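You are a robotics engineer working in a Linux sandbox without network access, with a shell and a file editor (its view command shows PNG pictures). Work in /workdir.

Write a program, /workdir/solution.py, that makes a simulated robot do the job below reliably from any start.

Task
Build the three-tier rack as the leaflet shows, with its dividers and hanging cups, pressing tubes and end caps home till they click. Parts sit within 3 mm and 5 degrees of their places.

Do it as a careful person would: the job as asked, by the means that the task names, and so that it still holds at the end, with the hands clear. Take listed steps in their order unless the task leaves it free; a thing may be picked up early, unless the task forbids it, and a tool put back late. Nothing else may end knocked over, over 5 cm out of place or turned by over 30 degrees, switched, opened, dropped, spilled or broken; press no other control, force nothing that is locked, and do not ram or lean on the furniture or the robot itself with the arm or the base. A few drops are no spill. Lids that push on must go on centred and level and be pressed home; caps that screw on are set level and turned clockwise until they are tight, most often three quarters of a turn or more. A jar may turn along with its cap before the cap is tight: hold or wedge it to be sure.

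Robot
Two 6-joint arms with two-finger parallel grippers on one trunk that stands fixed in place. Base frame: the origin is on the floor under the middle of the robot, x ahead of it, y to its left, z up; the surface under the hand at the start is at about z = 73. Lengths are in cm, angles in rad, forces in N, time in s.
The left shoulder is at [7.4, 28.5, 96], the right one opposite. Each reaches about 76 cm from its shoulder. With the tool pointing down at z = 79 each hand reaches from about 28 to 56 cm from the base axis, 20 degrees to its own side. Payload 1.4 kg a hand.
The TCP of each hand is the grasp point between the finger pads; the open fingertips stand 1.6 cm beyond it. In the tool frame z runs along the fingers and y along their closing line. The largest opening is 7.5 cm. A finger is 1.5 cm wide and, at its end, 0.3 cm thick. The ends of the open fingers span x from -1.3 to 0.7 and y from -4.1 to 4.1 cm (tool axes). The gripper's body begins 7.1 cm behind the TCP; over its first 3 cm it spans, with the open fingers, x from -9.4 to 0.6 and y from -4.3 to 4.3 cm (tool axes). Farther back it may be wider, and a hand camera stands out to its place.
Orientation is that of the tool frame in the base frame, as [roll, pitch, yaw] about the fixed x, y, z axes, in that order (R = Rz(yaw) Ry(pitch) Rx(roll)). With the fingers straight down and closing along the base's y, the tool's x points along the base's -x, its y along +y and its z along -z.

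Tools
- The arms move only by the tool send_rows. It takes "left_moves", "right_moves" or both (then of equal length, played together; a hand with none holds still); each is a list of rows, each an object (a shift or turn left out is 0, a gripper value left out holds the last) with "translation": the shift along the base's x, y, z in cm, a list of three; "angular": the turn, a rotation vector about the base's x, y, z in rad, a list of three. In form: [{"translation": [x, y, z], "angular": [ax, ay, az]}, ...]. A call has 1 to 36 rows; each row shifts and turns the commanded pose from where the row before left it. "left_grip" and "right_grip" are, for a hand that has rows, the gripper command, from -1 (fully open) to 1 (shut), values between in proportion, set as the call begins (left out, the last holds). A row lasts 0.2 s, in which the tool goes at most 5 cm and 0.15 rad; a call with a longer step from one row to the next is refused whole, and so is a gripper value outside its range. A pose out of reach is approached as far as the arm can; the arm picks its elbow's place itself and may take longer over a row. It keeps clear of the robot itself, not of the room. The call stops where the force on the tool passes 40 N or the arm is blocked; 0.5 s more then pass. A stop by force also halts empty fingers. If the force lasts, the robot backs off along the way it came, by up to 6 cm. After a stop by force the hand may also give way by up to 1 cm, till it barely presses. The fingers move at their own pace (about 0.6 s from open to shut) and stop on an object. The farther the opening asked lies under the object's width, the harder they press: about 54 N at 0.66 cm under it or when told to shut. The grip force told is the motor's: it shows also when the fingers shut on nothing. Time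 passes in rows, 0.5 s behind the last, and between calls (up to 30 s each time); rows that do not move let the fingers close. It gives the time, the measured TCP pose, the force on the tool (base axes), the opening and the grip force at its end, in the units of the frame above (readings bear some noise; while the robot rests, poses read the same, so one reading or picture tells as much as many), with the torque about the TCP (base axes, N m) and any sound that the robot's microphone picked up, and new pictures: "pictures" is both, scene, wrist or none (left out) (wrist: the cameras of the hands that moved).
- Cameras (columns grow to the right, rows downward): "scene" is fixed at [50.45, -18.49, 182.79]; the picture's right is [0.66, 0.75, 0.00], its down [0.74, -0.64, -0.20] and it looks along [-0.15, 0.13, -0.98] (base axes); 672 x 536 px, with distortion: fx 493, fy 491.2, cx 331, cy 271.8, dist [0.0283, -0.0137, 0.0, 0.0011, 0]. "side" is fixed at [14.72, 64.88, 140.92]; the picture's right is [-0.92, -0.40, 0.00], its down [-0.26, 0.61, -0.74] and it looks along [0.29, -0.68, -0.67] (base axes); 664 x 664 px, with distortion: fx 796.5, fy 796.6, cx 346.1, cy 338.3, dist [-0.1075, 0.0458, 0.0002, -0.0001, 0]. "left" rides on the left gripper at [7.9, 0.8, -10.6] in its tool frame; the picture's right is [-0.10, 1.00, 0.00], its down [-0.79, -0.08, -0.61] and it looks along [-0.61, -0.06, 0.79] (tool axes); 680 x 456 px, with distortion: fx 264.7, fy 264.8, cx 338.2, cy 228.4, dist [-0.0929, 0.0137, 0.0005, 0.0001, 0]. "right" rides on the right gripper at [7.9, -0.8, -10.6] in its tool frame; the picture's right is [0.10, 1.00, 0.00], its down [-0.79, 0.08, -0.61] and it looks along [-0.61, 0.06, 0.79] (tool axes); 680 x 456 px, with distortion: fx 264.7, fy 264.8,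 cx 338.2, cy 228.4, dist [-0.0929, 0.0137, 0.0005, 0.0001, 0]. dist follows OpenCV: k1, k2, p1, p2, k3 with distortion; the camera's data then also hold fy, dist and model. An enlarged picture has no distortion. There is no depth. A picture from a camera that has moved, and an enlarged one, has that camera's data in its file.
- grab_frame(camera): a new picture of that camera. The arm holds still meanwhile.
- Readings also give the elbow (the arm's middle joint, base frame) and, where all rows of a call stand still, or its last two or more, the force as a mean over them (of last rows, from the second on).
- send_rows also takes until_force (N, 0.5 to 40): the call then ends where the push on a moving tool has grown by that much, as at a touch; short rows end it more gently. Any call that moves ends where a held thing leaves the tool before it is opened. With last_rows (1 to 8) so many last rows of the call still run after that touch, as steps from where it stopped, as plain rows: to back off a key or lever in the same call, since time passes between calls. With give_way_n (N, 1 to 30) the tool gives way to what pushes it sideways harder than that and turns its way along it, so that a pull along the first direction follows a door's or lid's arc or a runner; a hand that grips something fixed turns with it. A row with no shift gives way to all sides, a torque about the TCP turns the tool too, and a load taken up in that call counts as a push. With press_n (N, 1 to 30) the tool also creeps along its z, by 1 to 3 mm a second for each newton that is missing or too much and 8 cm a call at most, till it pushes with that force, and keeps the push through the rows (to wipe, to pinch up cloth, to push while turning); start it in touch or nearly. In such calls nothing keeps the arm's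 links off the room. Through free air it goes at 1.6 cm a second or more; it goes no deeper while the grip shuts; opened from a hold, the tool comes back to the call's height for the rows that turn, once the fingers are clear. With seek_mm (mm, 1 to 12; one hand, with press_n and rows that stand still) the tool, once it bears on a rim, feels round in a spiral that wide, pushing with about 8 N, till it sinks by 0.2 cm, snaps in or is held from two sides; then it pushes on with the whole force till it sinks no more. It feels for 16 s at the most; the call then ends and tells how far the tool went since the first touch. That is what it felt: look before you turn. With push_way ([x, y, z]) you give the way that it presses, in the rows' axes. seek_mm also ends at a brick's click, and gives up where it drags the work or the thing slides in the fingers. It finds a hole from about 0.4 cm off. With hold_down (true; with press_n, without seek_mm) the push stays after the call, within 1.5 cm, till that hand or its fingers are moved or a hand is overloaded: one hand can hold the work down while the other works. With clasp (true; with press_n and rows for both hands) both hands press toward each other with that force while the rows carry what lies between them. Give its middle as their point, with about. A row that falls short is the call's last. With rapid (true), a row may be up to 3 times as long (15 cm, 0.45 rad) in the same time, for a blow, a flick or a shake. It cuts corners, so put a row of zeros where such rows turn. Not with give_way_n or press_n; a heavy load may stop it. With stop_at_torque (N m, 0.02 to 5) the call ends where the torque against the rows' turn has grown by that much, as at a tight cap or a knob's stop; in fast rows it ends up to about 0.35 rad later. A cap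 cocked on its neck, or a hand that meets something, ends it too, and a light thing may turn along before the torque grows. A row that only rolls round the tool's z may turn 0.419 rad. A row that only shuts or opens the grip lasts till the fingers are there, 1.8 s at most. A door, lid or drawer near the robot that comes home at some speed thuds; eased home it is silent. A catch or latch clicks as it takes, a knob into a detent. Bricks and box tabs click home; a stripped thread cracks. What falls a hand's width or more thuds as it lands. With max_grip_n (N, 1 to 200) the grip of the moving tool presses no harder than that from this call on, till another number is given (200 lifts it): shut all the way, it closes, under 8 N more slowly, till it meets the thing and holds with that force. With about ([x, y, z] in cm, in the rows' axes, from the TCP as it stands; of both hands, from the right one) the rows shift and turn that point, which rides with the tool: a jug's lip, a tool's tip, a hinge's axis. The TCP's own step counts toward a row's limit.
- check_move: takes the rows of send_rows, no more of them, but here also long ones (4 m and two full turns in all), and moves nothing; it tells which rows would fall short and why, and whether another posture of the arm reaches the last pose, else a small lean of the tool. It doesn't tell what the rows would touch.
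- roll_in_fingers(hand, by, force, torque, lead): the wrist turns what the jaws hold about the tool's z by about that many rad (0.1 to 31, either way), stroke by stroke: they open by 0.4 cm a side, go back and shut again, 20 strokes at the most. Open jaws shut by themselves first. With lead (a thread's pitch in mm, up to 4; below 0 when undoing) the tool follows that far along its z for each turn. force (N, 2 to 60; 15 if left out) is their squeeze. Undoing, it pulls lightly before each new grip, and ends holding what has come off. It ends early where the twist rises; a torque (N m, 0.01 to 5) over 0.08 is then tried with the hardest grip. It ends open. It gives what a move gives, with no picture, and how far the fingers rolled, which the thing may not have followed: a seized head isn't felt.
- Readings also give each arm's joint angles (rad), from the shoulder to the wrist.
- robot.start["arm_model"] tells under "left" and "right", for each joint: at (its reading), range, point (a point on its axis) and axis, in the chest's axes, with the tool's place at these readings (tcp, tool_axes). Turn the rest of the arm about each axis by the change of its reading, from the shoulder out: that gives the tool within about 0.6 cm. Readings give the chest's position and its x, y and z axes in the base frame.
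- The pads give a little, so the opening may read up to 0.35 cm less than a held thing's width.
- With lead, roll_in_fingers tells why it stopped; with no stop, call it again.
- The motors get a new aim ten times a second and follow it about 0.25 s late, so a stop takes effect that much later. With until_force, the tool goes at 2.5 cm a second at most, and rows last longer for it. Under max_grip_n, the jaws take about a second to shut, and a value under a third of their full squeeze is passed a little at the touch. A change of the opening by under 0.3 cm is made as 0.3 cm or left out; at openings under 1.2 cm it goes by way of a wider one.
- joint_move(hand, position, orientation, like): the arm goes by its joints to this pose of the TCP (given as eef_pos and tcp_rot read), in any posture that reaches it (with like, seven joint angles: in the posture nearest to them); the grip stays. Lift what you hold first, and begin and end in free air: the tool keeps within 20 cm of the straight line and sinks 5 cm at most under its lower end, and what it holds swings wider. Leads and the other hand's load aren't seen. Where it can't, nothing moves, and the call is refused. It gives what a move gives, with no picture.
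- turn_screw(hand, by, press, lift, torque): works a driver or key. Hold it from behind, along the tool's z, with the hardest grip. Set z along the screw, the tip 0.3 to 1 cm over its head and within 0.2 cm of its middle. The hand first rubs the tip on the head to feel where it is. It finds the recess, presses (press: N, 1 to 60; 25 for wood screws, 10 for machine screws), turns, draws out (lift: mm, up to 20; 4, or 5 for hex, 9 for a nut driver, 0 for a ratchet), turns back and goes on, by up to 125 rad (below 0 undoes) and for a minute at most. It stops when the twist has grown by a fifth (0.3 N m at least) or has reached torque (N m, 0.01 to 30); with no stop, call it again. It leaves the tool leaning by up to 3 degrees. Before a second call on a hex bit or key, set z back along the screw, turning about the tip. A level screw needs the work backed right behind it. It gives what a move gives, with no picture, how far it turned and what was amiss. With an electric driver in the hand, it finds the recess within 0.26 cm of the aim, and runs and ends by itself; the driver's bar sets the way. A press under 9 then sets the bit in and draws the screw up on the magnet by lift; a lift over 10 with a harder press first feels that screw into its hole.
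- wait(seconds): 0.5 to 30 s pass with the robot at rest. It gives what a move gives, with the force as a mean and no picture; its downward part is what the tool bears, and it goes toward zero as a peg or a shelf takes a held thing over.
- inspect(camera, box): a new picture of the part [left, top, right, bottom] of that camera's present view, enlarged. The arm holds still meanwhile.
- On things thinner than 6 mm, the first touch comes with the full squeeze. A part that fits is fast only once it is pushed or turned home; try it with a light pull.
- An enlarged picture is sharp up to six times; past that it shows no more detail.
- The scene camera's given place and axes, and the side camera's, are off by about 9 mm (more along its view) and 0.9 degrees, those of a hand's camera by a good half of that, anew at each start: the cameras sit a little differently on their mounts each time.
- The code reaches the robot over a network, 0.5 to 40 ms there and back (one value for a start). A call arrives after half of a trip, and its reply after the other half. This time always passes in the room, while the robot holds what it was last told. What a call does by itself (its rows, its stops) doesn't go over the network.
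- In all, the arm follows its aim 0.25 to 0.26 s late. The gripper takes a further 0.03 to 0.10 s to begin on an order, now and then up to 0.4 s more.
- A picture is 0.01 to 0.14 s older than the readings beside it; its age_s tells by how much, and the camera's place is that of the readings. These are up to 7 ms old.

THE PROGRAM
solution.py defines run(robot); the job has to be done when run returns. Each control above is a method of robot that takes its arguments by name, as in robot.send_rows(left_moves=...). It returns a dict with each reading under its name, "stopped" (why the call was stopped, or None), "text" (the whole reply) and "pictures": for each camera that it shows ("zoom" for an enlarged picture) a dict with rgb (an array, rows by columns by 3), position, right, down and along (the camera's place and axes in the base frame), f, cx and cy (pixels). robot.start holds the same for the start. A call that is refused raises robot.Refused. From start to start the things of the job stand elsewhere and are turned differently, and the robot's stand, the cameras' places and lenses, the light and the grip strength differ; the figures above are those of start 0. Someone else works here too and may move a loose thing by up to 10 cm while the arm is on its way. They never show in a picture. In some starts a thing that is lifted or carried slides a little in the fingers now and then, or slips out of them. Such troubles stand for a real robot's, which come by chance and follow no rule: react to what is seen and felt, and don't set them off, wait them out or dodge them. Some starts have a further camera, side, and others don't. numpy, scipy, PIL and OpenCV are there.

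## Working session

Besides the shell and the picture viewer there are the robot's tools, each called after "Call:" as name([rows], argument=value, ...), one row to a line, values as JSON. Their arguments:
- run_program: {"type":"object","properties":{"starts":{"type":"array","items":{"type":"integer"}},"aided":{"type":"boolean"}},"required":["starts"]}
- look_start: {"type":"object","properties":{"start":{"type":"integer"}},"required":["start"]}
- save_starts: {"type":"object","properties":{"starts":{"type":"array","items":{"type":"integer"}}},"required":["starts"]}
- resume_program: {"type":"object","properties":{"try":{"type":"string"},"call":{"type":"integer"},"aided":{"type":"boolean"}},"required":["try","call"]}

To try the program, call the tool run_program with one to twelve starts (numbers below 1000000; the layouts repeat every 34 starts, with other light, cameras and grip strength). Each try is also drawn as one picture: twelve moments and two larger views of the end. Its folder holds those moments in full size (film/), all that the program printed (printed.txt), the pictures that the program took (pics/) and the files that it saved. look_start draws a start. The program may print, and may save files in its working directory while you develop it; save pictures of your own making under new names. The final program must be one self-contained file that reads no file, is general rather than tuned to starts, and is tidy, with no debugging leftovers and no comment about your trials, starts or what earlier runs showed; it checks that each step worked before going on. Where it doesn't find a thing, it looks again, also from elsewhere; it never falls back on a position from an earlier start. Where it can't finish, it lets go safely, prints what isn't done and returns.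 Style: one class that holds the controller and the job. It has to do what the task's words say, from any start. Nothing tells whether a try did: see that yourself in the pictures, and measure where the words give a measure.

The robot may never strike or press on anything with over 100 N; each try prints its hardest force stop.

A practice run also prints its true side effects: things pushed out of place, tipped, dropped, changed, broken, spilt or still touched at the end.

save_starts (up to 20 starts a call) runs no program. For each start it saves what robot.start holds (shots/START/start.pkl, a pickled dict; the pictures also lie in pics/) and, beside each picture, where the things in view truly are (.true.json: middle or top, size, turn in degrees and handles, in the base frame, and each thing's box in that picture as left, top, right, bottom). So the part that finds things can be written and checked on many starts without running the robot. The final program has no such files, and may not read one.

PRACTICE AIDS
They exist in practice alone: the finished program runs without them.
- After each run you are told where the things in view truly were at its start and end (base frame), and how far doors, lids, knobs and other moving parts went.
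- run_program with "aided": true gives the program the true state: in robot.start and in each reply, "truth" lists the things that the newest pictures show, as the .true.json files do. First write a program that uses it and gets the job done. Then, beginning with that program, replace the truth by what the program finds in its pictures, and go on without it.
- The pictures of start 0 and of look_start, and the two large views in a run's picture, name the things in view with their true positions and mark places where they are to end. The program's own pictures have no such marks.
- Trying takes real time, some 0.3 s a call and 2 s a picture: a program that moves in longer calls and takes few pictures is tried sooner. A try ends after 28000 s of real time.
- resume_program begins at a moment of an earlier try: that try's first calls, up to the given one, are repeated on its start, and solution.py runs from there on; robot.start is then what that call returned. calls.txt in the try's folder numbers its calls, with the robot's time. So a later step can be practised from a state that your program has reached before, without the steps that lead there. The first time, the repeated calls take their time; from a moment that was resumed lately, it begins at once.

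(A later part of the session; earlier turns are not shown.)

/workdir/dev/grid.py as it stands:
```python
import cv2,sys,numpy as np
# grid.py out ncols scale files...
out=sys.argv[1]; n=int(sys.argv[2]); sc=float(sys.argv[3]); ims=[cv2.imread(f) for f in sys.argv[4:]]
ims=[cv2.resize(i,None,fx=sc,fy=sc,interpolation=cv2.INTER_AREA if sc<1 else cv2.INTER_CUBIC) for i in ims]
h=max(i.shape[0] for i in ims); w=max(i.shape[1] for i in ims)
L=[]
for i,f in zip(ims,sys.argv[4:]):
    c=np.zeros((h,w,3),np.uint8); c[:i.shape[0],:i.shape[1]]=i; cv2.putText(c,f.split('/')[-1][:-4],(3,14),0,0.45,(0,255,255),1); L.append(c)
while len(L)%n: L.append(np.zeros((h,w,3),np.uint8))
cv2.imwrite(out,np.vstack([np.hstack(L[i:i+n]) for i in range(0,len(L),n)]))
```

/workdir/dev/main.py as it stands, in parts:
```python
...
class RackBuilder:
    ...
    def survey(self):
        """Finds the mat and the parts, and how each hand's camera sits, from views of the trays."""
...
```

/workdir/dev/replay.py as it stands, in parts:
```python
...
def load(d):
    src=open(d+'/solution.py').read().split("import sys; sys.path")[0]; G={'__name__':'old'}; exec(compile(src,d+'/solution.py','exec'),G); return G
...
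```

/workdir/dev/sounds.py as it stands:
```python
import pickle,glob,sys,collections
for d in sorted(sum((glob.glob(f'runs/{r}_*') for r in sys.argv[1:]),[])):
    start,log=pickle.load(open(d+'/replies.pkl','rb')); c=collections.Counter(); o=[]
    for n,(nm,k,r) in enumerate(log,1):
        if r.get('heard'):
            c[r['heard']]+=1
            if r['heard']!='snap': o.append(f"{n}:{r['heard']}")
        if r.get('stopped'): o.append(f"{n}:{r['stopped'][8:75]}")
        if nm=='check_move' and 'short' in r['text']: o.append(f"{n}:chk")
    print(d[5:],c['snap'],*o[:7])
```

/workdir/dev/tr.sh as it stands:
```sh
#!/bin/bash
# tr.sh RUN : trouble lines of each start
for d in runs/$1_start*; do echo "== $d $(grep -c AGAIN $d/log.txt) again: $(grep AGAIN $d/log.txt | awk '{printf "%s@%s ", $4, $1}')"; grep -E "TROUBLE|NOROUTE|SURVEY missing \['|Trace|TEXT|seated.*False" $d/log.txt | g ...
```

Call:
run_program(starts=[114,129,132,133,137,139,141,144,148,150,156,160])

```text
start 114: the program ran to its end; ended at 1116 s after 798 calls; force stops 0; side effects: none; picture: runs/026_start114/film.png
truly, at the start (base frame, cm): cream rack tray middle [43.5, 2.6, 75.4], turned 141.0 degrees; green rack tray middle [26.5, 28.0, 75.4], turned -90.0 degrees; pink rack tray middle [26.3, -25.6, 75.4], turned 79.0 degrees; yellow tray divider middle [40.5, 34.9, 76.2], turned -90.0 degrees; yellow tray divider middle [40.5, 30.3, 76.2], turned -90.0 degrees; yellow tray divider middle [40.5, 25.7, 76.2], turned -90.0 degrees; yellow tray divider middle [40.5, 21.1, 76.2], turned -90.0 degrees; purple hanging cup middle [23.3, 10.9, 76.0], turned 109.0 degrees; purple hanging cup middle [27.0, -1.9, 76.0], turned 75.0 degrees; long white tube middle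 [51.0, 34.9, 80.2], turned -90.0 degrees; long white tube middle [51.0, 30.3, 80.2], turned -90.0 degrees; long white tube middle [51.0, 25.7, 80.2], turned -90.0 degrees; long white tube middle [51.0, 21.1, 80.2], turned -90.0 degrees; short blue tube middle [51.0, -23.1, 79.0], turned -90.0 degrees; short blue tube middle [51.0, -27.7, 79.0], turned -90.0 degrees; short blue tube middle [51.0, -32.3, 79.0], turned -90.0 degrees
truly, at the end (base frame, cm): cream rack tray middle [33.6, -0.1, 75.4], turned -90.0 degrees; green rack tray middle [33.6, -0.1, 89.0], turned 90.0 degrees; pink rack tray middle [33.6, -0.2, 100.1], turned 90.0 degrees; yellow tray divider middle [33.6, -0.1, 100.7], turned -90.0 degrees; yellow tray divider middle [33.6, -0.1, 89.6], turned -90.0 degrees; yellow tray divider middle [33.6, -2.8, 76.0], turned -90.0 degrees; yellow tray divider middle [33.6, 2.6, 76.0], turned -90.0 degrees; purple hanging cup middle [26.7, 3.9, 99.7], turned -90.0 degrees; purple hanging cup middle [26.7, -4.1, 99.7], turned -90.0 degrees; long white tube middle [29.6, 8.8, 82.1], turned -180.0 degrees; long white tube middle [37.6, 8.8, 82.1], turned 105.0 degrees; long white tube middle [29.6, -9.1, 82.1], turned -104.0 degrees; long white tube middle [37.6, -9.1, 82.1], turned -60.0 degrees; short blue tube middle [37.6, 8.8, 94.4], turned 30.0 degrees; short blue tube middle [29.6, 8.8, 94.4], turned 15.0 degrees; short blue tube middle [37.6, -9.1, 94.4], turned -14.0 degrees

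start 129: the program ran to its end; ended at 1059 s after 789 calls; force stops 0; side effects: none; picture: runs/026_start129/film.png
truly, at the start (base frame, cm): cream rack tray middle [50.9, -14.8, 75.4], turned -39.0 degrees; green rack tray middle [35.7, 19.4, 75.4], turned -108.0 degrees; pink rack tray middle [36.9, -45.4, 75.4], turned 86.0 degrees; yellow tray divider middle [52.0, 26.0, 76.2], turned -91.0 degrees; yellow tray divider middle [52.0, 21.4, 76.2], turned -91.0 degrees; yellow tray divider middle [51.9, 16.8, 76.2], turned -91.0 degrees; yellow tray divider middle [51.9, 12.2, 76.2], turned -91.0 degrees; purple hanging cup middle [30.7, -0.1, 76.0], turned -153.0 degrees; purple hanging cup middle [31.7, -16.3, 76.0], turned -101.0 degrees; long white tube middle [62.5, 25.9, 80.2], turned -91.0 degrees; long white tube middle [62.5, 21.3, 80.2], turned -91.0 degrees; long white tube middle [62.4, 16.7, 80.2], turned -91.0 degrees; long white tube middle [62.4, 12.1, 80.2], turned -91.0 degrees; short blue tube middle [61.9, -32.1, 79.0], turned -91.0 degrees; short blue tube middle [61.9, -36.7, 79.0], turned -91.0 degrees; short blue tube middle [61.8, -41.3, 79.0], turned -91.0 degrees
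truly, at the end (base frame, cm): cream rack tray middle [35.5, -5.1, 75.4], turned -88.0 degrees; green rack tray middle [35.5, -5.1, 89.0], turned -88.0 degrees; pink rack tray middle [35.5, -5.1, 100.1], turned 92.0 degrees; yellow tray divider middle [35.5, -5.1, 100.7], turned -88.0 degrees; yellow tray divider middle [35.6, -5.0, 89.6], turned -88.0 degrees; yellow tray divider middle [35.5, -2.4, 76.0], turned -89.0 degrees; yellow tray divider middle [35.6, -7.8, 76.0], turned -89.0 degrees; purple hanging cup middle [28.7, -9.2, 99.7], turned -88.0 degrees; purple hanging cup middle [28.5, -1.3, 99.7], turned -88.0 degrees; long white tube middle [31.3, 3.8, 82.1], turned 167.0 degrees; long white tube middle [39.3, 4.0, 82.1], turned 137.0 degrees; long white tube middle [31.8, -14.1, 82.1], turned 152.0 degrees; long white tube middle [39.8, -13.9, 82.1], turned -178.0 degrees; short blue tube middle [39.2, 4.0, 94.4], turned -29.0 degrees; short blue tube middle [31.3, 3.8, 94.4], turned -28.0 degrees; short blue tube middle [39.7, -13.9, 94.4], turned -72.0 degrees

start 132: the program ran to its end; ended at 1117 s after 834 calls; force stops 0; side effects: none; picture: runs/026_start132/film.png
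truly, at the start (base frame, cm): cream rack tray middle [45.5, -7.4, 75.4], turned -17.0 degrees; green rack tray middle [27.1, 23.9, 75.4], turned 94.0 degrees; pink rack tray middle [28.3, -39.1, 75.4], turned 104.0 degrees; yellow tray divider middle [41.5, 28.9, 76.2], turned -90.0 degrees; yellow tray divider middle [41.5, 24.3, 76.2], turned -90.0 degrees; yellow tray divider middle [41.5, 19.7, 76.2], turned -90.0 degrees; yellow tray divider middle [41.5, 15.1, 76.2], turned -90.0 degrees; purple hanging cup middle [23.2, 4.3, 76.0], turned -2.0 degrees; purple hanging cup middle [27.3, -6.4, 76.0], turned 8.0 degrees; long white tube middle [52.0, 28.9, 80.2], turned -90.0 degrees; long white tube middle [52.0, 24.3, 80.2], turned -90.0 degrees; long white tube middle [52.0, 19.7, 80.2], turned -90.0 degrees; long white tube middle [52.0, 15.1, 80.2], turned -90.0 degrees; short blue tube middle [52.0, -29.1, 79.0], turned -90.0 degrees; short blue tube middle [52.0, -33.7, 79.0], turned -90.0 degrees; short blue tube middle [52.0, -38.3, 79.0], turned -90.0 degrees
truly, at the end (base frame, cm): cream rack tray middle [34.4, -1.1, 75.4], turned -90.0 degrees; green rack tray middle [34.5, -1.1, 89.0], turned 90.0 degrees; pink rack tray middle [34.5, -1.1, 100.1], turned 90.0 degrees; yellow tray divider middle [34.5, -1.2, 100.7], turned -90.0 degrees; yellow tray divider middle [34.5, -1.1, 89.6], turned -90.0 degrees; yellow tray divider middle [34.4, 1.5, 76.0], turned -90.0 degrees; yellow tray divider middle [34.4, -3.9, 76.0], turned -90.0 degrees; purple hanging cup middle [27.6, -5.1, 99.7], turned -90.0 degrees; purple hanging cup middle [27.6, 2.7, 99.7], turned -90.0 degrees; long white tube middle [30.4, 7.8, 82.1], turned 135.0 degrees;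 long white tube middle [38.4, 7.8, 82.1], turned -120.0 degrees; long white tube middle [30.4, -10.1, 82.1], turned -120.0 degrees; long white tube middle [38.4, -10.1, 82.1], turned -60.0 degrees; short blue tube middle [38.4, 7.8, 94.4], turned 30.0 degrees; short blue tube middle [30.4, 7.8, 94.4], turned 17.0 degrees; short blue tube middle [38.5, -10.1, 94.4], turned -15.0 degrees

start 133: the program ran to its end; ended at 922 s after 778 calls; force stops 0; side effects: rack short block tipped; picture: runs/026_start133/film.png
truly, at the start (base frame, cm): cream rack tray middle [41.4, -8.3, 75.4], turned 46.0 degrees; green rack tray middle [26.5, 23.0, 75.4], turned -90.0 degrees; pink rack tray middle [26.5, -35.0, 75.4], turned -90.0 degrees; yellow tray divider middle [40.5, 29.9, 76.2], turned -90.0 degrees; yellow tray divider middle [40.5, 25.3, 76.2], turned -90.0 degrees; yellow tray divider middle [40.5, 20.7, 76.2], turned -90.0 degrees; yellow tray divider middle [40.5, 16.1, 76.2], turned -90.0 degrees; purple hanging cup middle [53.0, 7.0, 76.0], turned -158.0 degrees; purple hanging cup middle [23.8, -16.9, 76.0], turned -96.0 degrees; long white tube middle [51.0, 29.9, 80.2], turned -90.0 degrees; long white tube middle [51.0, 25.3, 80.2], turned -90.0 degrees; long white tube middle [51.0, 20.7, 80.2], turned -90.0 degrees; long white tube middle [51.0, 16.1, 80.2], turned -90.0 degrees; short blue tube middle [51.0, -28.1, 79.0], turned -90.0 degrees; short blue tube middle [51.0, -32.7, 79.0], turned -90.0 degrees; short blue tube middle [51.0, -37.3, 79.0], turned -90.0 degrees
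truly, at the end (base frame, cm): cream rack tray middle [33.7, -1.3, 75.4], turned 89.0 degrees; green rack tray middle [33.7, -1.3, 89.0], turned -91.0 degrees; pink rack tray middle [26.5, -35.0, 75.4], turned -90.0 degrees; yellow tray divider middle [40.5, 30.0, 76.2], turned -90.0 degrees; yellow tray divider middle [33.7, -1.3, 89.6], turned -91.0 degrees; yellow tray divider middle [33.7, -4.0, 76.0], turned -91.0 degrees; yellow tray divider middle [33.8, 1.4, 76.0], turned -91.0 degrees; purple hanging cup middle [49.7, -34.7, 76.0], turned 164.0 degrees; purple hanging cup middle [53.4, -21.7, 76.0], turned -160.0 degrees; long white tube middle [29.9, 7.7, 82.1], turned 179.0 degrees; long white tube middle [37.9, 7.6, 82.1], turned -121.0 degrees; long white tube middle [29.6, -10.2, 82.1], turned -106.0 degrees; long white tube middle [37.6, -10.3, 82.1], turned -60.0 degrees; short blue tube middle [61.4, -27.6, 73.8], turned -91.0 degrees; short blue tube middle [60.2, -32.7, 74.5], turned -88.0 degrees; short blue tube middle [59.9, -37.6, 75.2], turned -94.0 degrees
Stopped, as no blue tube is to be found. Not in place: pink tray, cup, cup, divider, blue tube, blue tube, blue tube, blue tube, cap, cap, cap, cap.

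start 137: the program ran to its end; ended at 628 s after 610 calls; force stops 0; side effects: none; picture: runs/026_start137/film.png
truly, at the start (base frame, cm): cream rack tray middle [46.5, 3.0, 75.4], turned 78.0 degrees; green rack tray middle [26.5, 28.0, 75.4], turned -90.0 degrees; pink rack tray middle [27.8, -25.1, 75.4], turned -66.0 degrees; yellow tray divider middle [40.5, 34.9, 76.2], turned -90.0 degrees; yellow tray divider middle [40.5, 30.3, 76.2], turned -90.0 degrees; yellow tray divider middle [40.5, 25.7, 76.2], turned -90.0 degrees; yellow tray divider middle [40.5, 21.1, 76.2], turned -90.0 degrees; purple hanging cup middle [26.3, 11.5, 76.0], turned -85.0 degrees; purple hanging cup middle [29.8, -0.3, 76.0], turned 84.0 degrees; long white tube middle [51.0, 34.9, 80.2], turned -90.0 degrees; long white tube middle [51.0, 30.3, 80.2], turned -90.0 degrees; long white tube middle [51.0, 25.7, 80.2], turned -90.0 degrees; long white tube middle [51.0, 21.1, 80.2], turned -90.0 degrees; short blue tube middle [51.0, -23.1, 79.0], turned -90.0 degrees; short blue tube middle [51.0, -27.7, 79.0], turned -90.0 degrees; short blue tube middle [51.0, -32.3, 79.0], turned -90.0 degrees
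truly, at the end (base frame, cm): cream rack tray middle [33.0, 0.3, 75.4], turned 90.0 degrees; green rack tray middle [26.5, 28.0, 75.4], turned -90.0 degrees; pink rack tray middle [27.8, -25.1, 75.4], turned -66.0 degrees; yellow tray divider middle [40.5, 34.9, 76.2], turned -90.0 degrees; yellow tray divider middle [40.5, 30.3, 76.2], turned -90.0 degrees; yellow tray divider middle [33.1, -2.4, 76.0], turned -90.0 degrees; yellow tray divider middle [33.0, 3.0, 76.0], turned -90.0 degrees; purple hanging cup middle [22.2, -36.9, 76.0], turned 101.0 degrees; purple hanging cup middle [33.5, -38.8, 76.0], turned 101.0 degrees; long white tube middle [51.0, 34.9, 80.2], turned -90.0 degrees; long white tube middle [51.0, 30.3, 80.2], turned -90.0 degrees; long white tube middle [51.0, 25.7, 80.2], turned -90.0 degrees; long white tube middle [51.0, 21.1, 80.2], turned -90.0 degrees; short blue tube middle [51.0, -23.1, 79.0], turned -90.0 degrees; short blue tube middle [51.0, -27.7, 79.0], turned -90.0 degrees; short blue tube middle [51.0, -32.3, 79.0], turned -90.0 degrees
Stopped, as no grasp takes the white tube to its place. Not in place: green tray, pink tray, cup, cup, divider, divider, blue tube, blue tube, blue tube, blue tube, white tube, white tube, white tube, white tube, cap, cap, cap, cap.

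start 139: the program ran to its end; ended at 1107 s after 812 calls; force stops 0; side effects: none; picture: runs/026_start139/film.png
truly, at the start (base frame, cm): cream rack tray middle [46.3, 12.9, 75.4], turned 123.0 degrees; green rack tray middle [36.5, 37.3, 75.4], turned -89.0 degrees; pink rack tray middle [37.1, -20.7, 75.4], turned -89.0 degrees; yellow tray divider middle [50.5, 44.4, 76.2], turned -89.0 degrees; yellow tray divider middle [50.5, 39.8, 76.2], turned -89.0 degrees; yellow tray divider middle [50.5, 35.2, 76.2], turned -89.0 degrees; yellow tray divider middle [50.6, 30.6, 76.2], turned -89.0 degrees; purple hanging cup middle [31.0, 17.8, 76.0], turned 77.0 degrees; purple hanging cup middle [33.2, -5.9, 76.0], turned 93.0 degrees; long white tube middle [60.9, 44.5, 80.2], turned -89.0 degrees; long white tube middle [61.0, 39.9, 80.2], turned -89.0 degrees; long white tube middle [61.0, 35.3, 80.2], turned -89.0 degrees; long white tube middle [61.1, 30.7, 80.2], turned -89.0 degrees; short blue tube middle [61.5, -13.5, 79.0], turned -89.0 degrees; short blue tube middle [61.6, -18.1, 79.0], turned -89.0 degrees; short blue tube middle [61.6, -22.7, 79.0], turned -89.0 degrees
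truly, at the end (base frame, cm): cream rack tray middle [35.0, 3.6, 75.4], turned 90.0 degrees; green rack tray middle [35.0, 3.6, 89.0], turned -90.0 degrees; pink rack tray middle [34.9, 3.6, 100.1], turned -90.0 degrees; yellow tray divider middle [34.9, 3.6, 100.7], turned -90.0 degrees; yellow tray divider middle [35.0, 3.6, 89.6], turned -90.0 degrees; yellow tray divider middle [35.0, 6.4, 76.0], turned -90.0 degrees; yellow tray divider middle [35.0, 0.9, 76.0], turned -90.0 degrees; purple hanging cup middle [28.0, -0.3, 99.7], turned -90.0 degrees; purple hanging cup middle [28.0, 7.7, 99.7], turned -90.0 degrees; long white tube middle [31.0, 12.6, 82.1], turned 165.0 degrees; long white tube middle [39.0, 12.6, 82.1], turned 149.0 degrees; long white tube middle [31.0, -5.3, 82.1], turned 135.0 degrees; long white tube middle [39.0, -5.3, 82.1], turned 150.0 degrees; short blue tube middle [39.0, 12.6, 94.4], turned -45.0 degrees; short blue tube middle [31.0, 12.6, 94.4], turned 30.0 degrees; short blue tube middle [38.9, -5.3, 94.4], turned -75.0 degrees

start 141: the program ran to its end; ended at 1171 s after 842 calls; force stops 0; side effects: none; picture: runs/026_start141/film.png
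truly, at the start (base frame, cm): cream rack tray middle [49.5, 2.6, 75.4], turned 101.0 degrees; green rack tray middle [32.9, 31.7, 75.4], turned 90.0 degrees; pink rack tray middle [36.5, -30.0, 75.4], turned -90.0 degrees; yellow tray divider middle [50.5, 34.9, 76.2], turned -90.0 degrees; yellow tray divider middle [50.5, 30.3, 76.2], turned -90.0 degrees; yellow tray divider middle [50.5, 25.7, 76.2], turned -90.0 degrees; yellow tray divider middle [50.5, 21.1, 76.2], turned -90.0 degrees; purple hanging cup middle [36.2, 14.6, 76.0], turned 64.0 degrees; purple hanging cup middle [28.5, -4.2, 76.0], turned 82.0 degrees; long white tube middle [61.0, 34.9, 80.2], turned -90.0 degrees; long white tube middle [61.0, 30.3, 80.2], turned -90.0 degrees; long white tube middle [61.0, 25.7, 80.2], turned -90.0 degrees; long white tube middle [61.0, 21.1, 80.2], turned -90.0 degrees; short blue tube middle [61.0, -23.1, 79.0], turned -90.0 degrees; short blue tube middle [61.0, -27.7, 79.0], turned -90.0 degrees; short blue tube middle [61.0, -32.3, 79.0], turned -90.0 degrees
truly, at the end (base frame, cm): cream rack tray middle [36.0, -0.9, 75.4], turned 90.0 degrees; green rack tray middle [36.0, -0.9, 89.0], turned 90.0 degrees; pink rack tray middle [36.0, -0.9, 100.1], turned -90.0 degrees; yellow tray divider middle [36.1, -0.8, 100.7], turned -90.0 degrees; yellow tray divider middle [36.0, -0.8, 89.6], turned -90.0 degrees; yellow tray divider middle [36.0, 1.8, 76.0], turned -90.0 degrees; yellow tray divider middle [36.1, -3.6, 76.0], turned -90.0 degrees; purple hanging cup middle [29.2, 3.1, 99.7], turned -90.0 degrees; purple hanging cup middle [29.1, -4.8, 99.7], turned -90.0 degrees; long white tube middle [32.0, 8.1, 82.1], turned 165.0 degrees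; long white tube middle [40.0, 8.1, 82.1], turned 135.0 degrees; long white tube middle [32.0, -9.8, 82.1], turned 136.0 degrees; long white tube middle [40.0, -9.8, 82.1], turned 165.0 degrees; short blue tube middle [40.0, 8.1, 94.4], turned -31.0 degrees; short blue tube middle [32.0, 8.1, 94.4], turned -15.0 degrees; short blue tube middle [40.0, -9.8, 94.4], turned -59.0 degrees

start 144: the program ran to its end; ended at 907 s after 674 calls; force stops 0; side effects: none; picture: runs/026_start144/film.png
truly, at the start (base frame, cm): cream rack tray middle [44.9, 4.9, 75.4], turned -90.0 degrees; green rack tray middle [30.1, 36.4, 75.4], turned 76.0 degrees; pink rack tray middle [30.3, -29.3, 75.4], turned 85.0 degrees; yellow tray divider middle [45.4, 40.8, 76.2], turned -90.0 degrees; yellow tray divider middle [45.4, 36.2, 76.2], turned -90.0 degrees; yellow tray divider middle [45.4, 31.6, 76.2], turned -90.0 degrees; yellow tray divider middle [45.4, 27.0, 76.2], turned -90.0 degrees; purple hanging cup middle [31.9, 13.8, 76.0], turned 75.0 degrees; purple hanging cup middle [25.3, -2.3, 76.0], turned -15.0 degrees; long white tube middle [55.9, 40.8, 80.2], turned -90.0 degrees; long white tube middle [55.9, 36.2, 80.2], turned -90.0 degrees; long white tube middle [55.9, 31.6, 80.2], turned -90.0 degrees; long white tube middle [55.9, 27.0, 80.2], turned -90.0 degrees; short blue tube middle [55.9, -17.2, 79.0], turned -90.0 degrees; short blue tube middle [55.9, -21.8, 79.0], turned -90.0 degrees; short blue tube middle [55.9, -26.4, 79.0], turned -90.0 degrees
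truly, at the end (base frame, cm): cream rack tray middle [34.2, -0.1, 75.4], turned -90.0 degrees; green rack tray middle [34.2, -0.2, 89.0], turned 89.0 degrees; pink rack tray middle [34.2, -0.2, 100.1], turned 89.0 degrees; yellow tray divider middle [34.2, -0.1, 100.7], turned -91.0 degrees; yellow tray divider middle [34.2, -0.1, 89.6], turned -91.0 degrees; yellow tray divider middle [34.2, -2.9, 76.0], turned -90.0 degrees; yellow tray divider middle [34.3, 2.5, 76.0], turned -90.0 degrees; purple hanging cup middle [30.5, 18.5, 76.0], turned -69.0 degrees; purple hanging cup middle [40.7, 20.5, 76.0], turned -3.0 degrees; long white tube middle [30.3, 8.8, 82.1], turned 180.0 degrees; long white tube middle [38.3, 8.8, 82.1], turned 120.0 degrees; long white tube middle [30.2, -9.1, 82.1], turned 120.0 degrees; long white tube middle [38.2, -9.1, 82.1], turned 120.0 degrees; short blue tube middle [38.3, 8.8, 94.4], turned 59.0 degrees; short blue tube middle [30.3, 8.8, 94.4], turned 14.0 degrees; short blue tube middle [38.1, -9.1, 94.4], turned -31.0 degrees
Stopped, as no grasp takes the cap to its place. Not in place: cup, cup, cap.

start 148: the program ran to its end; ended at 1158 s after 795 calls; force stops 0; side effects: none; picture: runs/026_start148/film.png
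truly, at the start (base frame, cm): cream rack tray middle [43.5, 2.6, 75.4], turned 141.0 degrees; green rack tray middle [26.5, 28.0, 75.4], turned -90.0 degrees; pink rack tray middle [26.3, -25.6, 75.4], turned 79.0 degrees; yellow tray divider middle [40.5, 34.9, 76.2], turned -90.0 degrees; yellow tray divider middle [40.5, 30.3, 76.2], turned -90.0 degrees; yellow tray divider middle [40.5, 25.7, 76.2], turned -90.0 degrees; yellow tray divider middle [40.5, 21.1, 76.2], turned -90.0 degrees; purple hanging cup middle [23.3, 10.9, 76.0], turned 109.0 degrees; purple hanging cup middle [27.0, -1.9, 76.0], turned 75.0 degrees; long white tube middle [51.0, 34.9, 80.2], turned -90.0 degrees; long white tube middle [51.0, 30.3, 80.2], turned -90.0 degrees; long white tube middle [51.0, 25.7, 80.2], turned -90.0 degrees; long white tube middle [51.0, 21.1, 80.2], turned -90.0 degrees; short blue tube middle [51.0, -23.1, 79.0], turned -90.0 degrees; short blue tube middle [51.0, -27.7, 79.0], turned -90.0 degrees; short blue tube middle [51.0, -32.3, 79.0], turned -90.0 degrees
truly, at the end (base frame, cm): cream rack tray middle [33.4, -0.9, 75.4], turned -89.0 degrees; green rack tray middle [33.4, -0.9, 89.0], turned 91.0 degrees; pink rack tray middle [33.4, -0.9, 100.1], turned 92.0 degrees; yellow tray divider middle [33.4, -0.9, 100.7], turned -88.0 degrees; yellow tray divider middle [33.4, -0.9, 89.6], turned -88.0 degrees; yellow tray divider middle [33.4, -3.6, 76.0], turned -89.0 degrees; yellow tray divider middle [33.3, 1.8, 76.0], turned -89.0 degrees; purple hanging cup middle [26.4, 2.9, 99.7], turned -88.0 degrees; purple hanging cup middle [26.6, -5.1, 99.7], turned -88.0 degrees; long white tube middle [29.2, 8.0, 82.1], turned -179.0 degrees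; long white tube middle [37.2, 8.2, 82.1], turned 106.0 degrees; long white tube middle [29.6, -9.9, 82.1], turned -103.0 degrees; long white tube middle [37.6, -9.7, 82.1], turned -59.0 degrees; short blue tube middle [37.2, 8.2, 94.4], turned 32.0 degrees; short blue tube middle [29.2, 8.0, 94.4], turned 16.0 degrees; short blue tube middle [37.6, -9.7, 94.4], turned -13.0 degrees

start 150: the program ran to its end; ended at 1029 s after 740 calls; force stops 0; side effects: none; picture: runs/026_start150/film.png
truly, at the start (base frame, cm): cream rack tray middle [54.3, -15.4, 75.4], turned 81.0 degrees; green rack tray middle [32.0, 22.9, 75.4], turned 98.0 degrees; pink rack tray middle [33.4, -39.5, 75.4], turned -90.0 degrees; yellow tray divider middle [47.1, 25.5, 76.2], turned -90.0 degrees; yellow tray divider middle [47.1, 20.9, 76.2], turned -90.0 degrees; yellow tray divider middle [47.1, 16.3, 76.2], turned -90.0 degrees; yellow tray divider middle [47.2, 11.7, 76.2], turned -90.0 degrees; purple hanging cup middle [37.5, -4.8, 76.0], turned -151.0 degrees; purple hanging cup middle [40.2, -15.9, 76.0], turned 50.0 degrees; long white tube middle [57.6, 25.5, 80.2], turned -90.0 degrees; long white tube middle [57.6, 20.9, 80.2], turned -90.0 degrees; long white tube middle [57.6, 16.3, 80.2], turned -90.0 degrees; long white tube middle [57.7, 11.7, 80.2], turned -90.0 degrees; short blue tube middle [57.9, -32.5, 79.0], turned -90.0 degrees; short blue tube middle [57.9, -37.1, 79.0], turned -90.0 degrees; short blue tube middle [57.9, -41.7, 79.0], turned -90.0 degrees
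truly, at the end (base frame, cm): cream rack tray middle [34.3, -1.0, 75.4], turned 91.0 degrees; green rack tray middle [34.2, -1.0, 89.0], turned 91.0 degrees; pink rack tray middle [34.2, -1.0, 100.1], turned -88.0 degrees; yellow tray divider middle [34.3, -1.0, 100.7], turned -89.0 degrees; yellow tray divider middle [34.3, -1.0, 89.6], turned -89.0 degrees; yellow tray divider middle [34.4, -3.8, 76.0], turned -89.0 degrees; yellow tray divider middle [34.2, 1.6, 76.0], turned -89.0 degrees; purple hanging cup middle [27.5, -5.2, 99.7], turned -88.0 degrees; purple hanging cup middle [27.3, 2.7, 99.7], turned -88.0 degrees; long white tube middle [30.1, 7.8, 82.1], turned -179.0 degrees; long white tube middle [38.1, 8.0, 82.1], turned 136.0 degrees; long white tube middle [30.5, -10.1, 82.1], turned 151.0 degrees; long white tube middle [38.5, -9.9, 82.1], turned 166.0 degrees; short blue tube middle [38.1, 8.0, 94.4], turned 16.0 degrees; short blue tube middle [30.1, 7.8, 94.4], turned 17.0 degrees; short blue tube middle [38.4, -9.9, 94.4], turned -14.0 degrees

start 156: the program ran to its end; ended at 1153 s after 830 calls; force stops 0; side effects: none; picture: runs/026_start156/film.png
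truly, at the start (base frame, cm): cream rack tray middle [45.0, 10.6, 75.4], turned -162.0 degrees; green rack tray middle [23.7, 35.5, 75.4], turned -83.0 degrees; pink rack tray middle [26.4, -28.2, 75.4], turned -74.0 degrees; yellow tray divider middle [40.5, 39.9, 76.2], turned -90.0 degrees; yellow tray divider middle [40.5, 35.3, 76.2], turned -90.0 degrees; yellow tray divider middle [40.5, 30.7, 76.2], turned -90.0 degrees; yellow tray divider middle [40.5, 26.1, 76.2], turned -90.0 degrees; purple hanging cup middle [26.0, 12.8, 76.0], turned 116.0 degrees; purple hanging cup middle [23.0, 5.0, 76.0], turned 99.0 degrees; long white tube middle [51.0, 39.9, 80.2], turned -90.0 degrees; long white tube middle [51.0, 35.3, 80.2], turned -90.0 degrees; long white tube middle [51.0, 30.7, 80.2], turned -90.0 degrees; long white tube middle [51.0, 26.1, 80.2], turned -90.0 degrees; short blue tube middle [51.0, -18.1, 79.0], turned -90.0 degrees; short blue tube middle [51.0, -22.7, 79.0], turned -90.0 degrees; short blue tube middle [51.0, -27.3, 79.0], turned -90.0 degrees
truly, at the end (base frame, cm): cream rack tray middle [34.2, -0.5, 75.4], turned 89.0 degrees; green rack tray middle [34.3, -0.5, 89.0], turned 89.0 degrees; pink rack tray middle [34.3, -0.5, 100.1], turned 89.0 degrees; yellow tray divider middle [34.3, -0.5, 100.7], turned -91.0 degrees; yellow tray divider middle [34.3, -0.5, 89.6], turned -90.0 degrees; yellow tray divider middle [34.3, -3.2, 76.0], turned -91.0 degrees; yellow tray divider middle [34.3, 2.2, 76.0], turned -91.0 degrees; purple hanging cup middle [27.5, 3.5, 99.7], turned -91.0 degrees; purple hanging cup middle [27.4, -4.2, 99.7], turned -91.0 degrees; long white tube middle [30.3, 8.5, 82.1], turned 179.0 degrees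; long white tube middle [38.3, 8.4, 82.1], turned 104.0 degrees; long white tube middle [30.2, -9.4, 82.1], turned 104.0 degrees; long white tube middle [38.2, -9.5, 82.1], turned -76.0 degrees; short blue tube middle [38.4, 8.4, 94.4], turned -1.0 degrees; short blue tube middle [30.4, 8.5, 94.4], turned -151.0 degrees; short blue tube middle [38.2, -9.5, 94.4], turned -15.0 degrees

start 160: the program ran to its end; ended at 1132 s after 812 calls; force stops 0; side effects: none; picture: runs/026_start160/film.png
truly, at the start (base frame, cm): cream rack tray middle [44.7, 21.3, 75.4], turned -176.0 degrees; green rack tray middle [31.1, 44.2, 75.4], turned 105.0 degrees; pink rack tray middle [31.5, -20.0, 75.4], turned -90.0 degrees; yellow tray divider middle [45.5, 44.9, 76.2], turned -90.0 degrees; yellow tray divider middle [45.5, 40.3, 76.2], turned -90.0 degrees; yellow tray divider middle [45.5, 35.7, 76.2], turned -90.0 degrees; yellow tray divider middle [45.5, 31.1, 76.2], turned -90.0 degrees; purple hanging cup middle [25.0, 19.7, 76.0], turned -75.0 degrees; purple hanging cup middle [29.1, 7.2, 76.0], turned 82.0 degrees; long white tube middle [56.0, 44.9, 80.2], turned -90.0 degrees; long white tube middle [56.0, 40.3, 80.2], turned -90.0 degrees; long white tube middle [56.0, 35.7, 80.2], turned -90.0 degrees; long white tube middle [56.0, 31.1, 80.2], turned -90.0 degrees; short blue tube middle [56.0, -13.1, 79.0], turned -90.0 degrees; short blue tube middle [56.0, -17.7, 79.0], turned -90.0 degrees; short blue tube middle [56.0, -22.3, 79.0], turned -90.0 degrees
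truly, at the end (base frame, cm): cream rack tray middle [33.6, 4.2, 75.4], turned -89.0 degrees; green rack tray middle [33.6, 4.2, 89.0], turned -89.0 degrees; pink rack tray middle [33.6, 4.2, 100.1], turned -89.0 degrees; yellow tray divider middle [33.7, 4.3, 100.7], turned -89.0 degrees; yellow tray divider middle [33.5, 4.3, 89.6], turned -89.0 degrees; yellow tray divider middle [33.6, 1.5, 76.0], turned -89.0 degrees; yellow tray divider middle [33.5, 6.9, 76.0], turned -89.0 degrees; purple hanging cup middle [26.6, 8.1, 99.7], turned -89.0 degrees; purple hanging cup middle [26.8, 0.0, 99.7], turned -89.0 degrees; long white tube middle [29.4, 13.1, 82.1], turned 166.0 degrees; long white tube middle [37.4, 13.2, 82.1], turned 105.0 degrees; long white tube middle [29.7, -4.8, 82.1], turned 106.0 degrees; long white tube middle [37.7, -4.7, 82.1], turned 124.0 degrees; short blue tube middle [37.4, 13.2, 94.4], turned -44.0 degrees; short blue tube middle [29.4, 13.1, 94.4], turned 16.0 degrees; short blue tube middle [37.7, -4.7, 94.4], turned -29.0 degrees
```

```bash
cd /workdir; dev/tr.sh 026 150 8; python3 dev/sounds.py 026
```

```text
== runs/026_start114 2 again: white@261 white@312 
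== runs/026_start129 0 again: 
 686   922 TROUBLE the cup is not where it was
== runs/026_start132 5 again: white@216 white@235 white@243 white@284 white@295 
== runs/026_start133 0 again: 
  91    78 SURVEY missing ['holder', 'blue tube', 'blue tube', 'blue tube', 'blue tube']
  91    78 TROUBLE no grasp takes the cup to its place
 184   167 TROUBLE the cup is not where it was put
 509   589 TROUBLE no blue tube is to be found
== runs/026_start137 0 again: 
 155   113 SURVEY missing ['blue tube', 'blue tube', 'holder']
 286   291 TROUBLE the fingers missed the white tube
 345   346 TROUBLE the white tube is not where it was
 403   393 TROUBLE no grasp takes the white tube to its place
 555   553 TROUBLE the white tube is not where it was
 604   607 TROUBLE no grasp takes the white tube to its place
== runs/026_start139 1 again: white@234 
== runs/026_start141 0 again: 
  67    96 TROUBLE the fingers do not get to the cup
 801  1116 TROUBLE the cup sits 0.2 cm beside its place
== runs/026_start144 0 again: 
 657   888 TROUBLE no grasp takes the cap to its place
== runs/026_start148 0 again: 
  84   111 TROUBLE the fingers missed the cap
 737  1057   NOROUTE right [('green tray', 3.0), ('green tray', 3.0)] [ 1.1 -0.9  1.8  1.4  1.7  0.4] [ 0.2  0.6  1.8  0.4  1.2 -0.7] [0.694 0.   ]
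== runs/026_start150 0 again: 
== runs/026_start156 0 again: 
  80   108 TROUBLE the cup is not where it was put
== runs/026_start160 2 again: white@290 cap@670 
 506   707 TROUBLE the right arm was stopped (stopped in row 5 (right hand): the held thing left the tool; the commanded pose is now the measured one)
026_start114 12
026_start129 12
026_start132 12
026_start133 4
026_start137 0
026_start139 12
026_start141 12
026_start144 11
026_start148 12
026_start150 12
026_start156 12
026_start160 12 505:in row 5 (right hand): the held thing left the tool; the commanded 
```

```bash
cd /workdir && for s in 133 137; do echo == $s; grep -E "locate|unpack" runs/026_start$s/log.txt | head -24 | sed 's/array//g' | cut -c1-200; done; python3 dev/grid.py /tmp/g.jpg 3 0.6 runs/026_start133/ov/00{16,17,18,19,20,21}.jpg
```

```text
== 133
   9     8 locate green tray [27.4 19.7 75.4] 0.763 0.189 [ 0.951  0.952  0.232 -0.046]
  10     8 locate pink tray [ 27.557 -36.738  75.39 ] 0.846 0.618 [1.384 1.383 0.286 0.144]
  11     8 locate cream tray [26.678 40.957 75.387] 0.385 -0.12 [0.261 0.268 0.087 0.192]
  12     8 locate cream tray [ 40.346 -11.131  75.387] 0.726 0.002 [ 0.728  0.727 -0.25  -0.024]
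  13     8 locate cup [53.103  6.408 76.006] 0.776 0.421 [1.196 1.011 1.193 0.982]
  14     8 locate cup [ 23.795 -18.863  76.003] 0.85 0.043 [0.892 0.597 0.893 0.604]
  15     8 locate holder [51.817 22.473 74.481] 0.915 0.427 [1.342 0.515 1.342 0.567]
  16     8 unpack {'white tube': ([0.947, 0.907, 0.91 , 0.932]), 'blue tube': ([0.103, 0.101, 0.039, 0.035]), 'cap': ([0.334, 0.142, 0.271, 0.3  ])}
  17     8 locate holder [ 41.284 -36.229  74.482] 0.978 0.262 [ 1.218  1.218 -0.458 -0.497]
  18     8 unpack {'white tube': ([0., 0., 0., 0.]), 'blue tube': ([-0.356, -0.323, -0.288, -0.296]), 'cap': ([-0.408,  1.342,  1.395,  1.385])}
  19     8 locate holder [41.114 21.975 74.481] 0.49 0.625 [ 1.115 -0.07  -0.104 -0.063]
  20     8 locate holder [ 51.631 -35.934  74.481] 0.798 -0.21 [ 0.608 -0.384  0.411 -0.065]
  21     8 locate divider holder [41.111 22.375 74.381] 0.956 0.798 [1.754 0.401 0.156 0.115]
  22     8 unpack {'divider': ([1.025, 1.027, 0.848, 0.681])}
  23     8 locate blue tube [37.461 43.236 74.381] 0.379 0.033 [0.412 0.096 0.392 0.346]
  24     8 locate blue tube [43.461 43.288 74.381] 0.245 -0.379 [-0.202 -0.155 -0.105 -0.139]
  25     8 locate blue tube [ 54.239 -46.221  74.381] 0.357 -0.352 [-0.098 -0.095  0.053  0.055]
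  26     8 locate blue tube [ 53.738 -34.625  74.381] 0.274 -0.045 [-0.072 -0.097  0.143  0.23 ]
  27     8 locate blue tube [ 52.5   -30.236  74.381] 0.283 -0.176 [ 0.123  0.118 -0.201 -0.253]
  28     8 locate blue tube [ 54.194 -41.022  74.381] 0.299 -0.249 [-0.127 -0.108  0.067  0.088]
  29     8 locate cap [54.625  1.384 74.631] 0.156 -0.51 [-0.773 -0.873 -0.383 -0.353]
  30     8 locate cap [ 43.45  -47.515  74.631] 0.813 0.902 [1.699 1.699 1.141 1.675]
  48    47 locate holder [ 51.588 -34.802  74.433] 0.789 -0.259 [ 0.552 -0.437  0.358 -0.094]
  49    47 locate blue tube [36.763 44.261 74.333] 0.283 0.158 [ 0.414 -0.008  0.43  -0.332]
== 137
   9    10 locate pink tray [ 30.6 -23.7  75.4] 0.865 0.786 [1.627 1.628 0.428 0.344]
  10    10 locate cream tray [44.899  6.353 75.389] 0.928 0.823 [1.744 1.742 1.739 0.835]
  11    10 locate cup [30.582  1.007 76.011] 0.885 0.392 [1.239 0.877 1.242 0.879]
  12    10 locate holder [ 41.695 -28.913  74.49 ] 0.904 0.546 [ 1.449 -0.447  1.449 -0.161]
  13    10 unpack {'white tube': ([ 0.017,  0.017, -0.019, -0.424]), 'blue tube': ([-0.335, -0.341, -0.346, -0.432]), 'cap': ([ 1.416,  1.36 ,  1.338, -0.447])}
  14    10 locate holder [41.218 29.91  74.489] 0.61 -0.14 [ 0.47  -0.226 -0.224 -0.244]
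  15    10 unpack {'white tube': ([-0.206, -0.217, -0.254, -0.426]), 'blue tube': ([-0.459, -0.449, -0.448, -0.474]), 'cap': ([-0.306, -0.321, -0.394, -0.354])}
  16    10 locate divider holder [40.677 29.83  74.388] 0.876 0.458 [1.332 0.276 0.31  0.39 ]
  17    10 unpack {'divider': ([1.216, 1.197, 1.179, 1.179])}
  18    10 locate blue tube [44.94  50.878 74.389] 0.36 -0.194 [ 0.192  0.163  0.003 -0.086]
  19    10 locate blue tube [37.74  50.887 74.389] 0.483 -0.171 [0.313 0.297 0.112 0.291]
  20    10 locate white tube [24.934 46.102 74.389] 0.093 -0.281 [-0.229 -0.185]
  21    10 locate white tube [43.731 43.28  74.389] 0.311 -0.787 [-0.364 -0.393 -0.811 -0.866]
  22    10 locate white tube [41.731 43.282 74.389] 0.361 -0.75 [-0.264 -0.365 -0.849 -0.747]
  23    10 locate white tube [43.738 49.28  74.389] 0.522 -0.625 [-0.502 -0.507 -0.591 -0.006]
  24    10 locate white tube [ 43.631 -42.32   74.389] 0.274 -0.904 [-0.63  -0.635 -0.642 -0.634]
  25    10 locate white tube [40.538 49.283 74.389] 0.624 -0.767 [-0.436  0.036  0.046 -0.114]
  26    10 locate cap [ 44.459 -18.321  74.639] 0.746 0.885 [1.612 1.631 0.974 0.949]
  45    53 locate cup [26.89  10.8   75.881] 0.795 0.379 [1.174 0.909 1.17  0.583]
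  46    53 locate blue tube [45.597 49.456 74.261] 0.369 -0.061 [0.316 0.286 0.065 0.108]
  47    53 locate blue tube [38.798 49.51  74.261] 0.489 -0.111 [ 0.368  0.378 -0.16   0.213]
  48    53 locate white tube [41.537 41.888 74.261] 0.384 -0.62 [-0.461 -0.2   -0.591 -0.547]
  49    53 locate white tube [44.337 41.866 74.261] 0.312 -0.797 [-0.353 -0.457 -0.868 -0.768]
  50    53 locate white tube [23.985 48.028 74.261] 0.182 -0.213 [-0.385 -0.002 -0.454 -0.008]
```

```bash
cd /workdir && ls runs/026_start137/pics | head -12; python3 -c "
import pickle,numpy as np
np.set_printoptions(precision=2,suppress=True)
for s in (137,133):
  for n,T,p in pickle.load(open('runs/026_start%d/survey.pkl'%s,'rb')): print(s,n,T[:3,3],round(np.degrees(np.arctan2(T[1,0],T[0,0]))),p)
"; python3 dev/grid.py /tmp/g.jpg 2 1 $(ls runs/026_start137/pics/*scene.png | sed -n 2p) $(ls runs/026_start133/pics/*scene.png | sed -n 2p)
```

```text
000_left.json
000_left.png
000_right.json
000_right.png
000_scene.json
000_scene.png
000_side.json
000_side.png
001_left.json
001_left.png
002_right.json
002_right.png
137 pink tray [ 28.63 -25.11  73.39] -66 mat
137 cream tray [47.4   3.11 73.38] 78 mat
137 cup [30.87 -0.29 73.38] 84 mat
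137 holder [ 41.34 -30.08  73.38] 0 mat
137 cap [ 41.34 -36.98  75.18] 0 holder
137 cap [ 41.34 -32.38  75.18] 0 holder
137 cap [ 41.34 -27.78  75.18] 0 holder
137 divider holder [41.32 28.23 73.38] 0 mat
137 divider [41.33 21.33 73.97] 90 divider holder
137 divider [41.32 25.93 73.98] 90 divider holder
137 divider [41.32 30.53 73.99] 90 divider holder
137 divider [41.31 35.13 74.  ] 90 divider holder
137 cap [ 44.32 -19.08  74.43] -93 mat
137 cup [26.77 11.58 73.38] -85 mat
137 white tube [17.38 -8.66 74.18] -86 mat
137 green tray [27.28 28.95 73.38] -90 mat
137 holder [ 48.77 -27.45  73.38] -3 mat
137 blue tube [ 49.16 -20.56  75.18] -3 holder
137 white tube [12.54 -4.77 74.18] 35 mat
137 white tube [ 16.8  -43.66  74.18] -120 mat
137 white tube [16.65 -0.53 74.18] 90 mat
137 blue tube [ 48.9  -25.15  75.18] -3 holder
137 mat [31.95 -0.71 73.38] 0 None
133 green tray [26.56 23.29 73.53] 91 mat
133 pink tray [ 27.12 -34.84  73.53] -89 mat
133 cream tray [41.82 -7.97 73.54] 47 mat
133 cup [53.32  7.7  73.53] -158 mat
133 cup [ 23.98 -16.69  73.53] -96 mat
133 holder [51.24 23.5  73.53] 0 mat
133 white tube [51.29 16.6  75.33] 0 holder
133 white tube [51.26 21.2  75.33] 0 holder
133 white tube [51.22 25.8  75.33] 0 holder
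133 white tube [51.18 30.4  75.33] 0 holder
133 holder [ 41.12 -34.68  73.53] 0 mat
133 cap [ 41.14 -36.98  75.33] 0 holder
133 cap [ 41.1  -32.38  75.33] 0 holder
133 cap [ 41.06 -27.78  75.33] 0 holder
133 divider holder [40.7  23.43 73.53] 0 mat
133 divider [40.75 16.53 74.13] 90 divider holder
133 divider [40.72 21.13 74.13] 90 divider holder
133 divider [40.68 25.73 74.13] 90 divider holder
133 divider [40.64 30.33 74.13] 90 divider holder
133 cap [ 42.84 -46.08  74.58] 27 mat
133 mat [37.2  -5.94 73.53] 1 None
```

View /tmp/g.jpg

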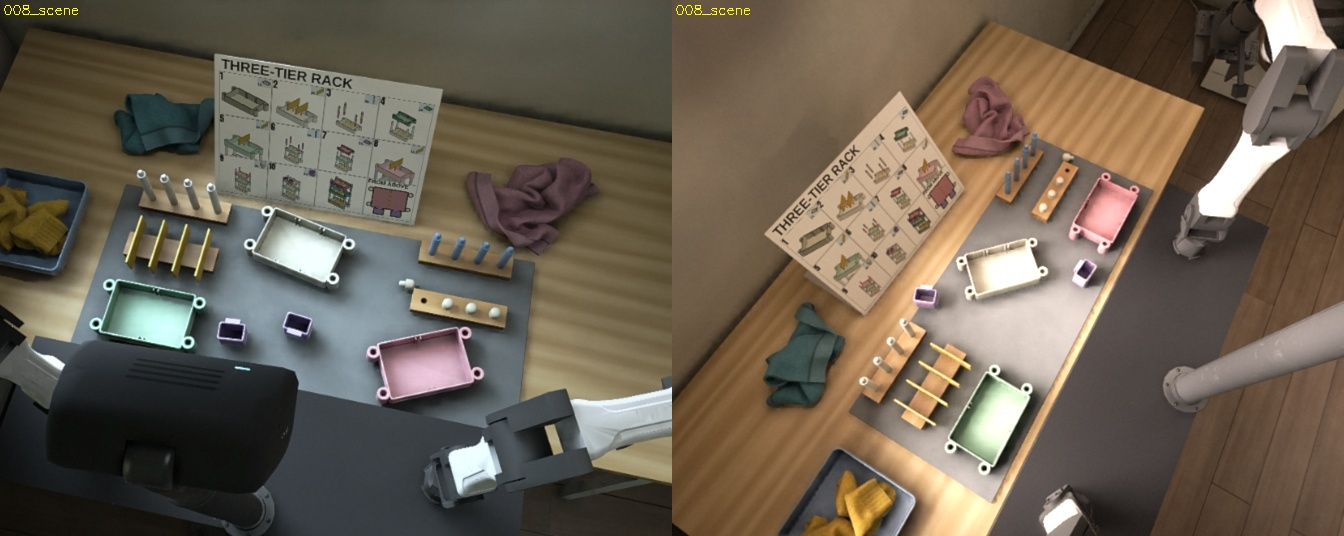

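Call:
save_starts(starts=[500,501,502,503,504,505,506,507,508,509,510,511,512,513,514,515,516,517,518,519])

```text
shots/500: start.pkl, pics/000_scene.true.json, pics/000_right.true.json, pics/000_left.true.json, pics/000_side.true.json
shots/501: start.pkl, pics/000_scene.true.json, pics/000_right.true.json, pics/000_left.true.json, pics/000_side.true.json
shots/502: start.pkl, pics/000_scene.true.json, pics/000_right.true.json, pics/000_left.true.json, pics/000_side.true.json
shots/503: start.pkl, pics/000_scene.true.json, pics/000_right.true.json, pics/000_left.true.json, pics/000_side.true.json
shots/504: start.pkl, pics/000_scene.true.json, pics/000_right.true.json, pics/000_left.true.json, pics/000_side.true.json
shots/505: start.pkl, pics/000_scene.true.json, pics/000_right.true.json, pics/000_left.true.json, pics/000_side.true.json
shots/506: start.pkl, pics/000_scene.true.json, pics/000_right.true.json, pics/000_left.true.json, pics/000_side.true.json
shots/507: start.pkl, pics/000_scene.true.json, pics/000_right.true.json, pics/000_left.true.json, pics/000_side.true.json
shots/508: start.pkl, pics/000_scene.true.json, pics/000_right.true.json, pics/000_left.true.json, pics/000_side.true.json
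shots/509: start.pkl, pics/000_scene.true.json, pics/000_right.true.json, pics/000_left.true.json, pics/000_side.true.json
shots/510: start.pkl, pics/000_scene.true.json, pics/000_right.true.json, pics/000_left.true.json, pics/000_side.true.json
shots/511: start.pkl, pics/000_scene.true.json, pics/000_right.true.json, pics/000_left.true.json, pics/000_side.true.json
shots/512: start.pkl, pics/000_scene.true.json, pics/000_right.true.json, pics/000_left.true.json, pics/000_side.true.json
shots/513: start.pkl, pics/000_scene.true.json, pics/000_right.true.json, pics/000_left.true.json, pics/000_side.true.json
shots/514: start.pkl, pics/000_scene.true.json, pics/000_right.true.json, pics/000_left.true.json, pics/000_side.true.json
shots/515: start.pkl, pics/000_scene.true.json, pics/000_right.true.json, pics/000_left.true.json, pics/000_side.true.json
shots/516: start.pkl, pics/000_scene.true.json, pics/000_right.true.json, pics/000_left.true.json, pics/000_side.true.json
shots/517: start.pkl, pics/000_scene.true.json, pics/000_right.true.json, pics/000_left.true.json, pics/000_side.true.json
shots/518: start.pkl, pics/000_scene.true.json, pics/000_right.true.json, pics/000_left.true.json, pics/000_side.true.json
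shots/519: start.pkl, pics/000_scene.true.json, pics/000_right.true.json, pics/000_left.true.json, pics/000_side.true.json
```

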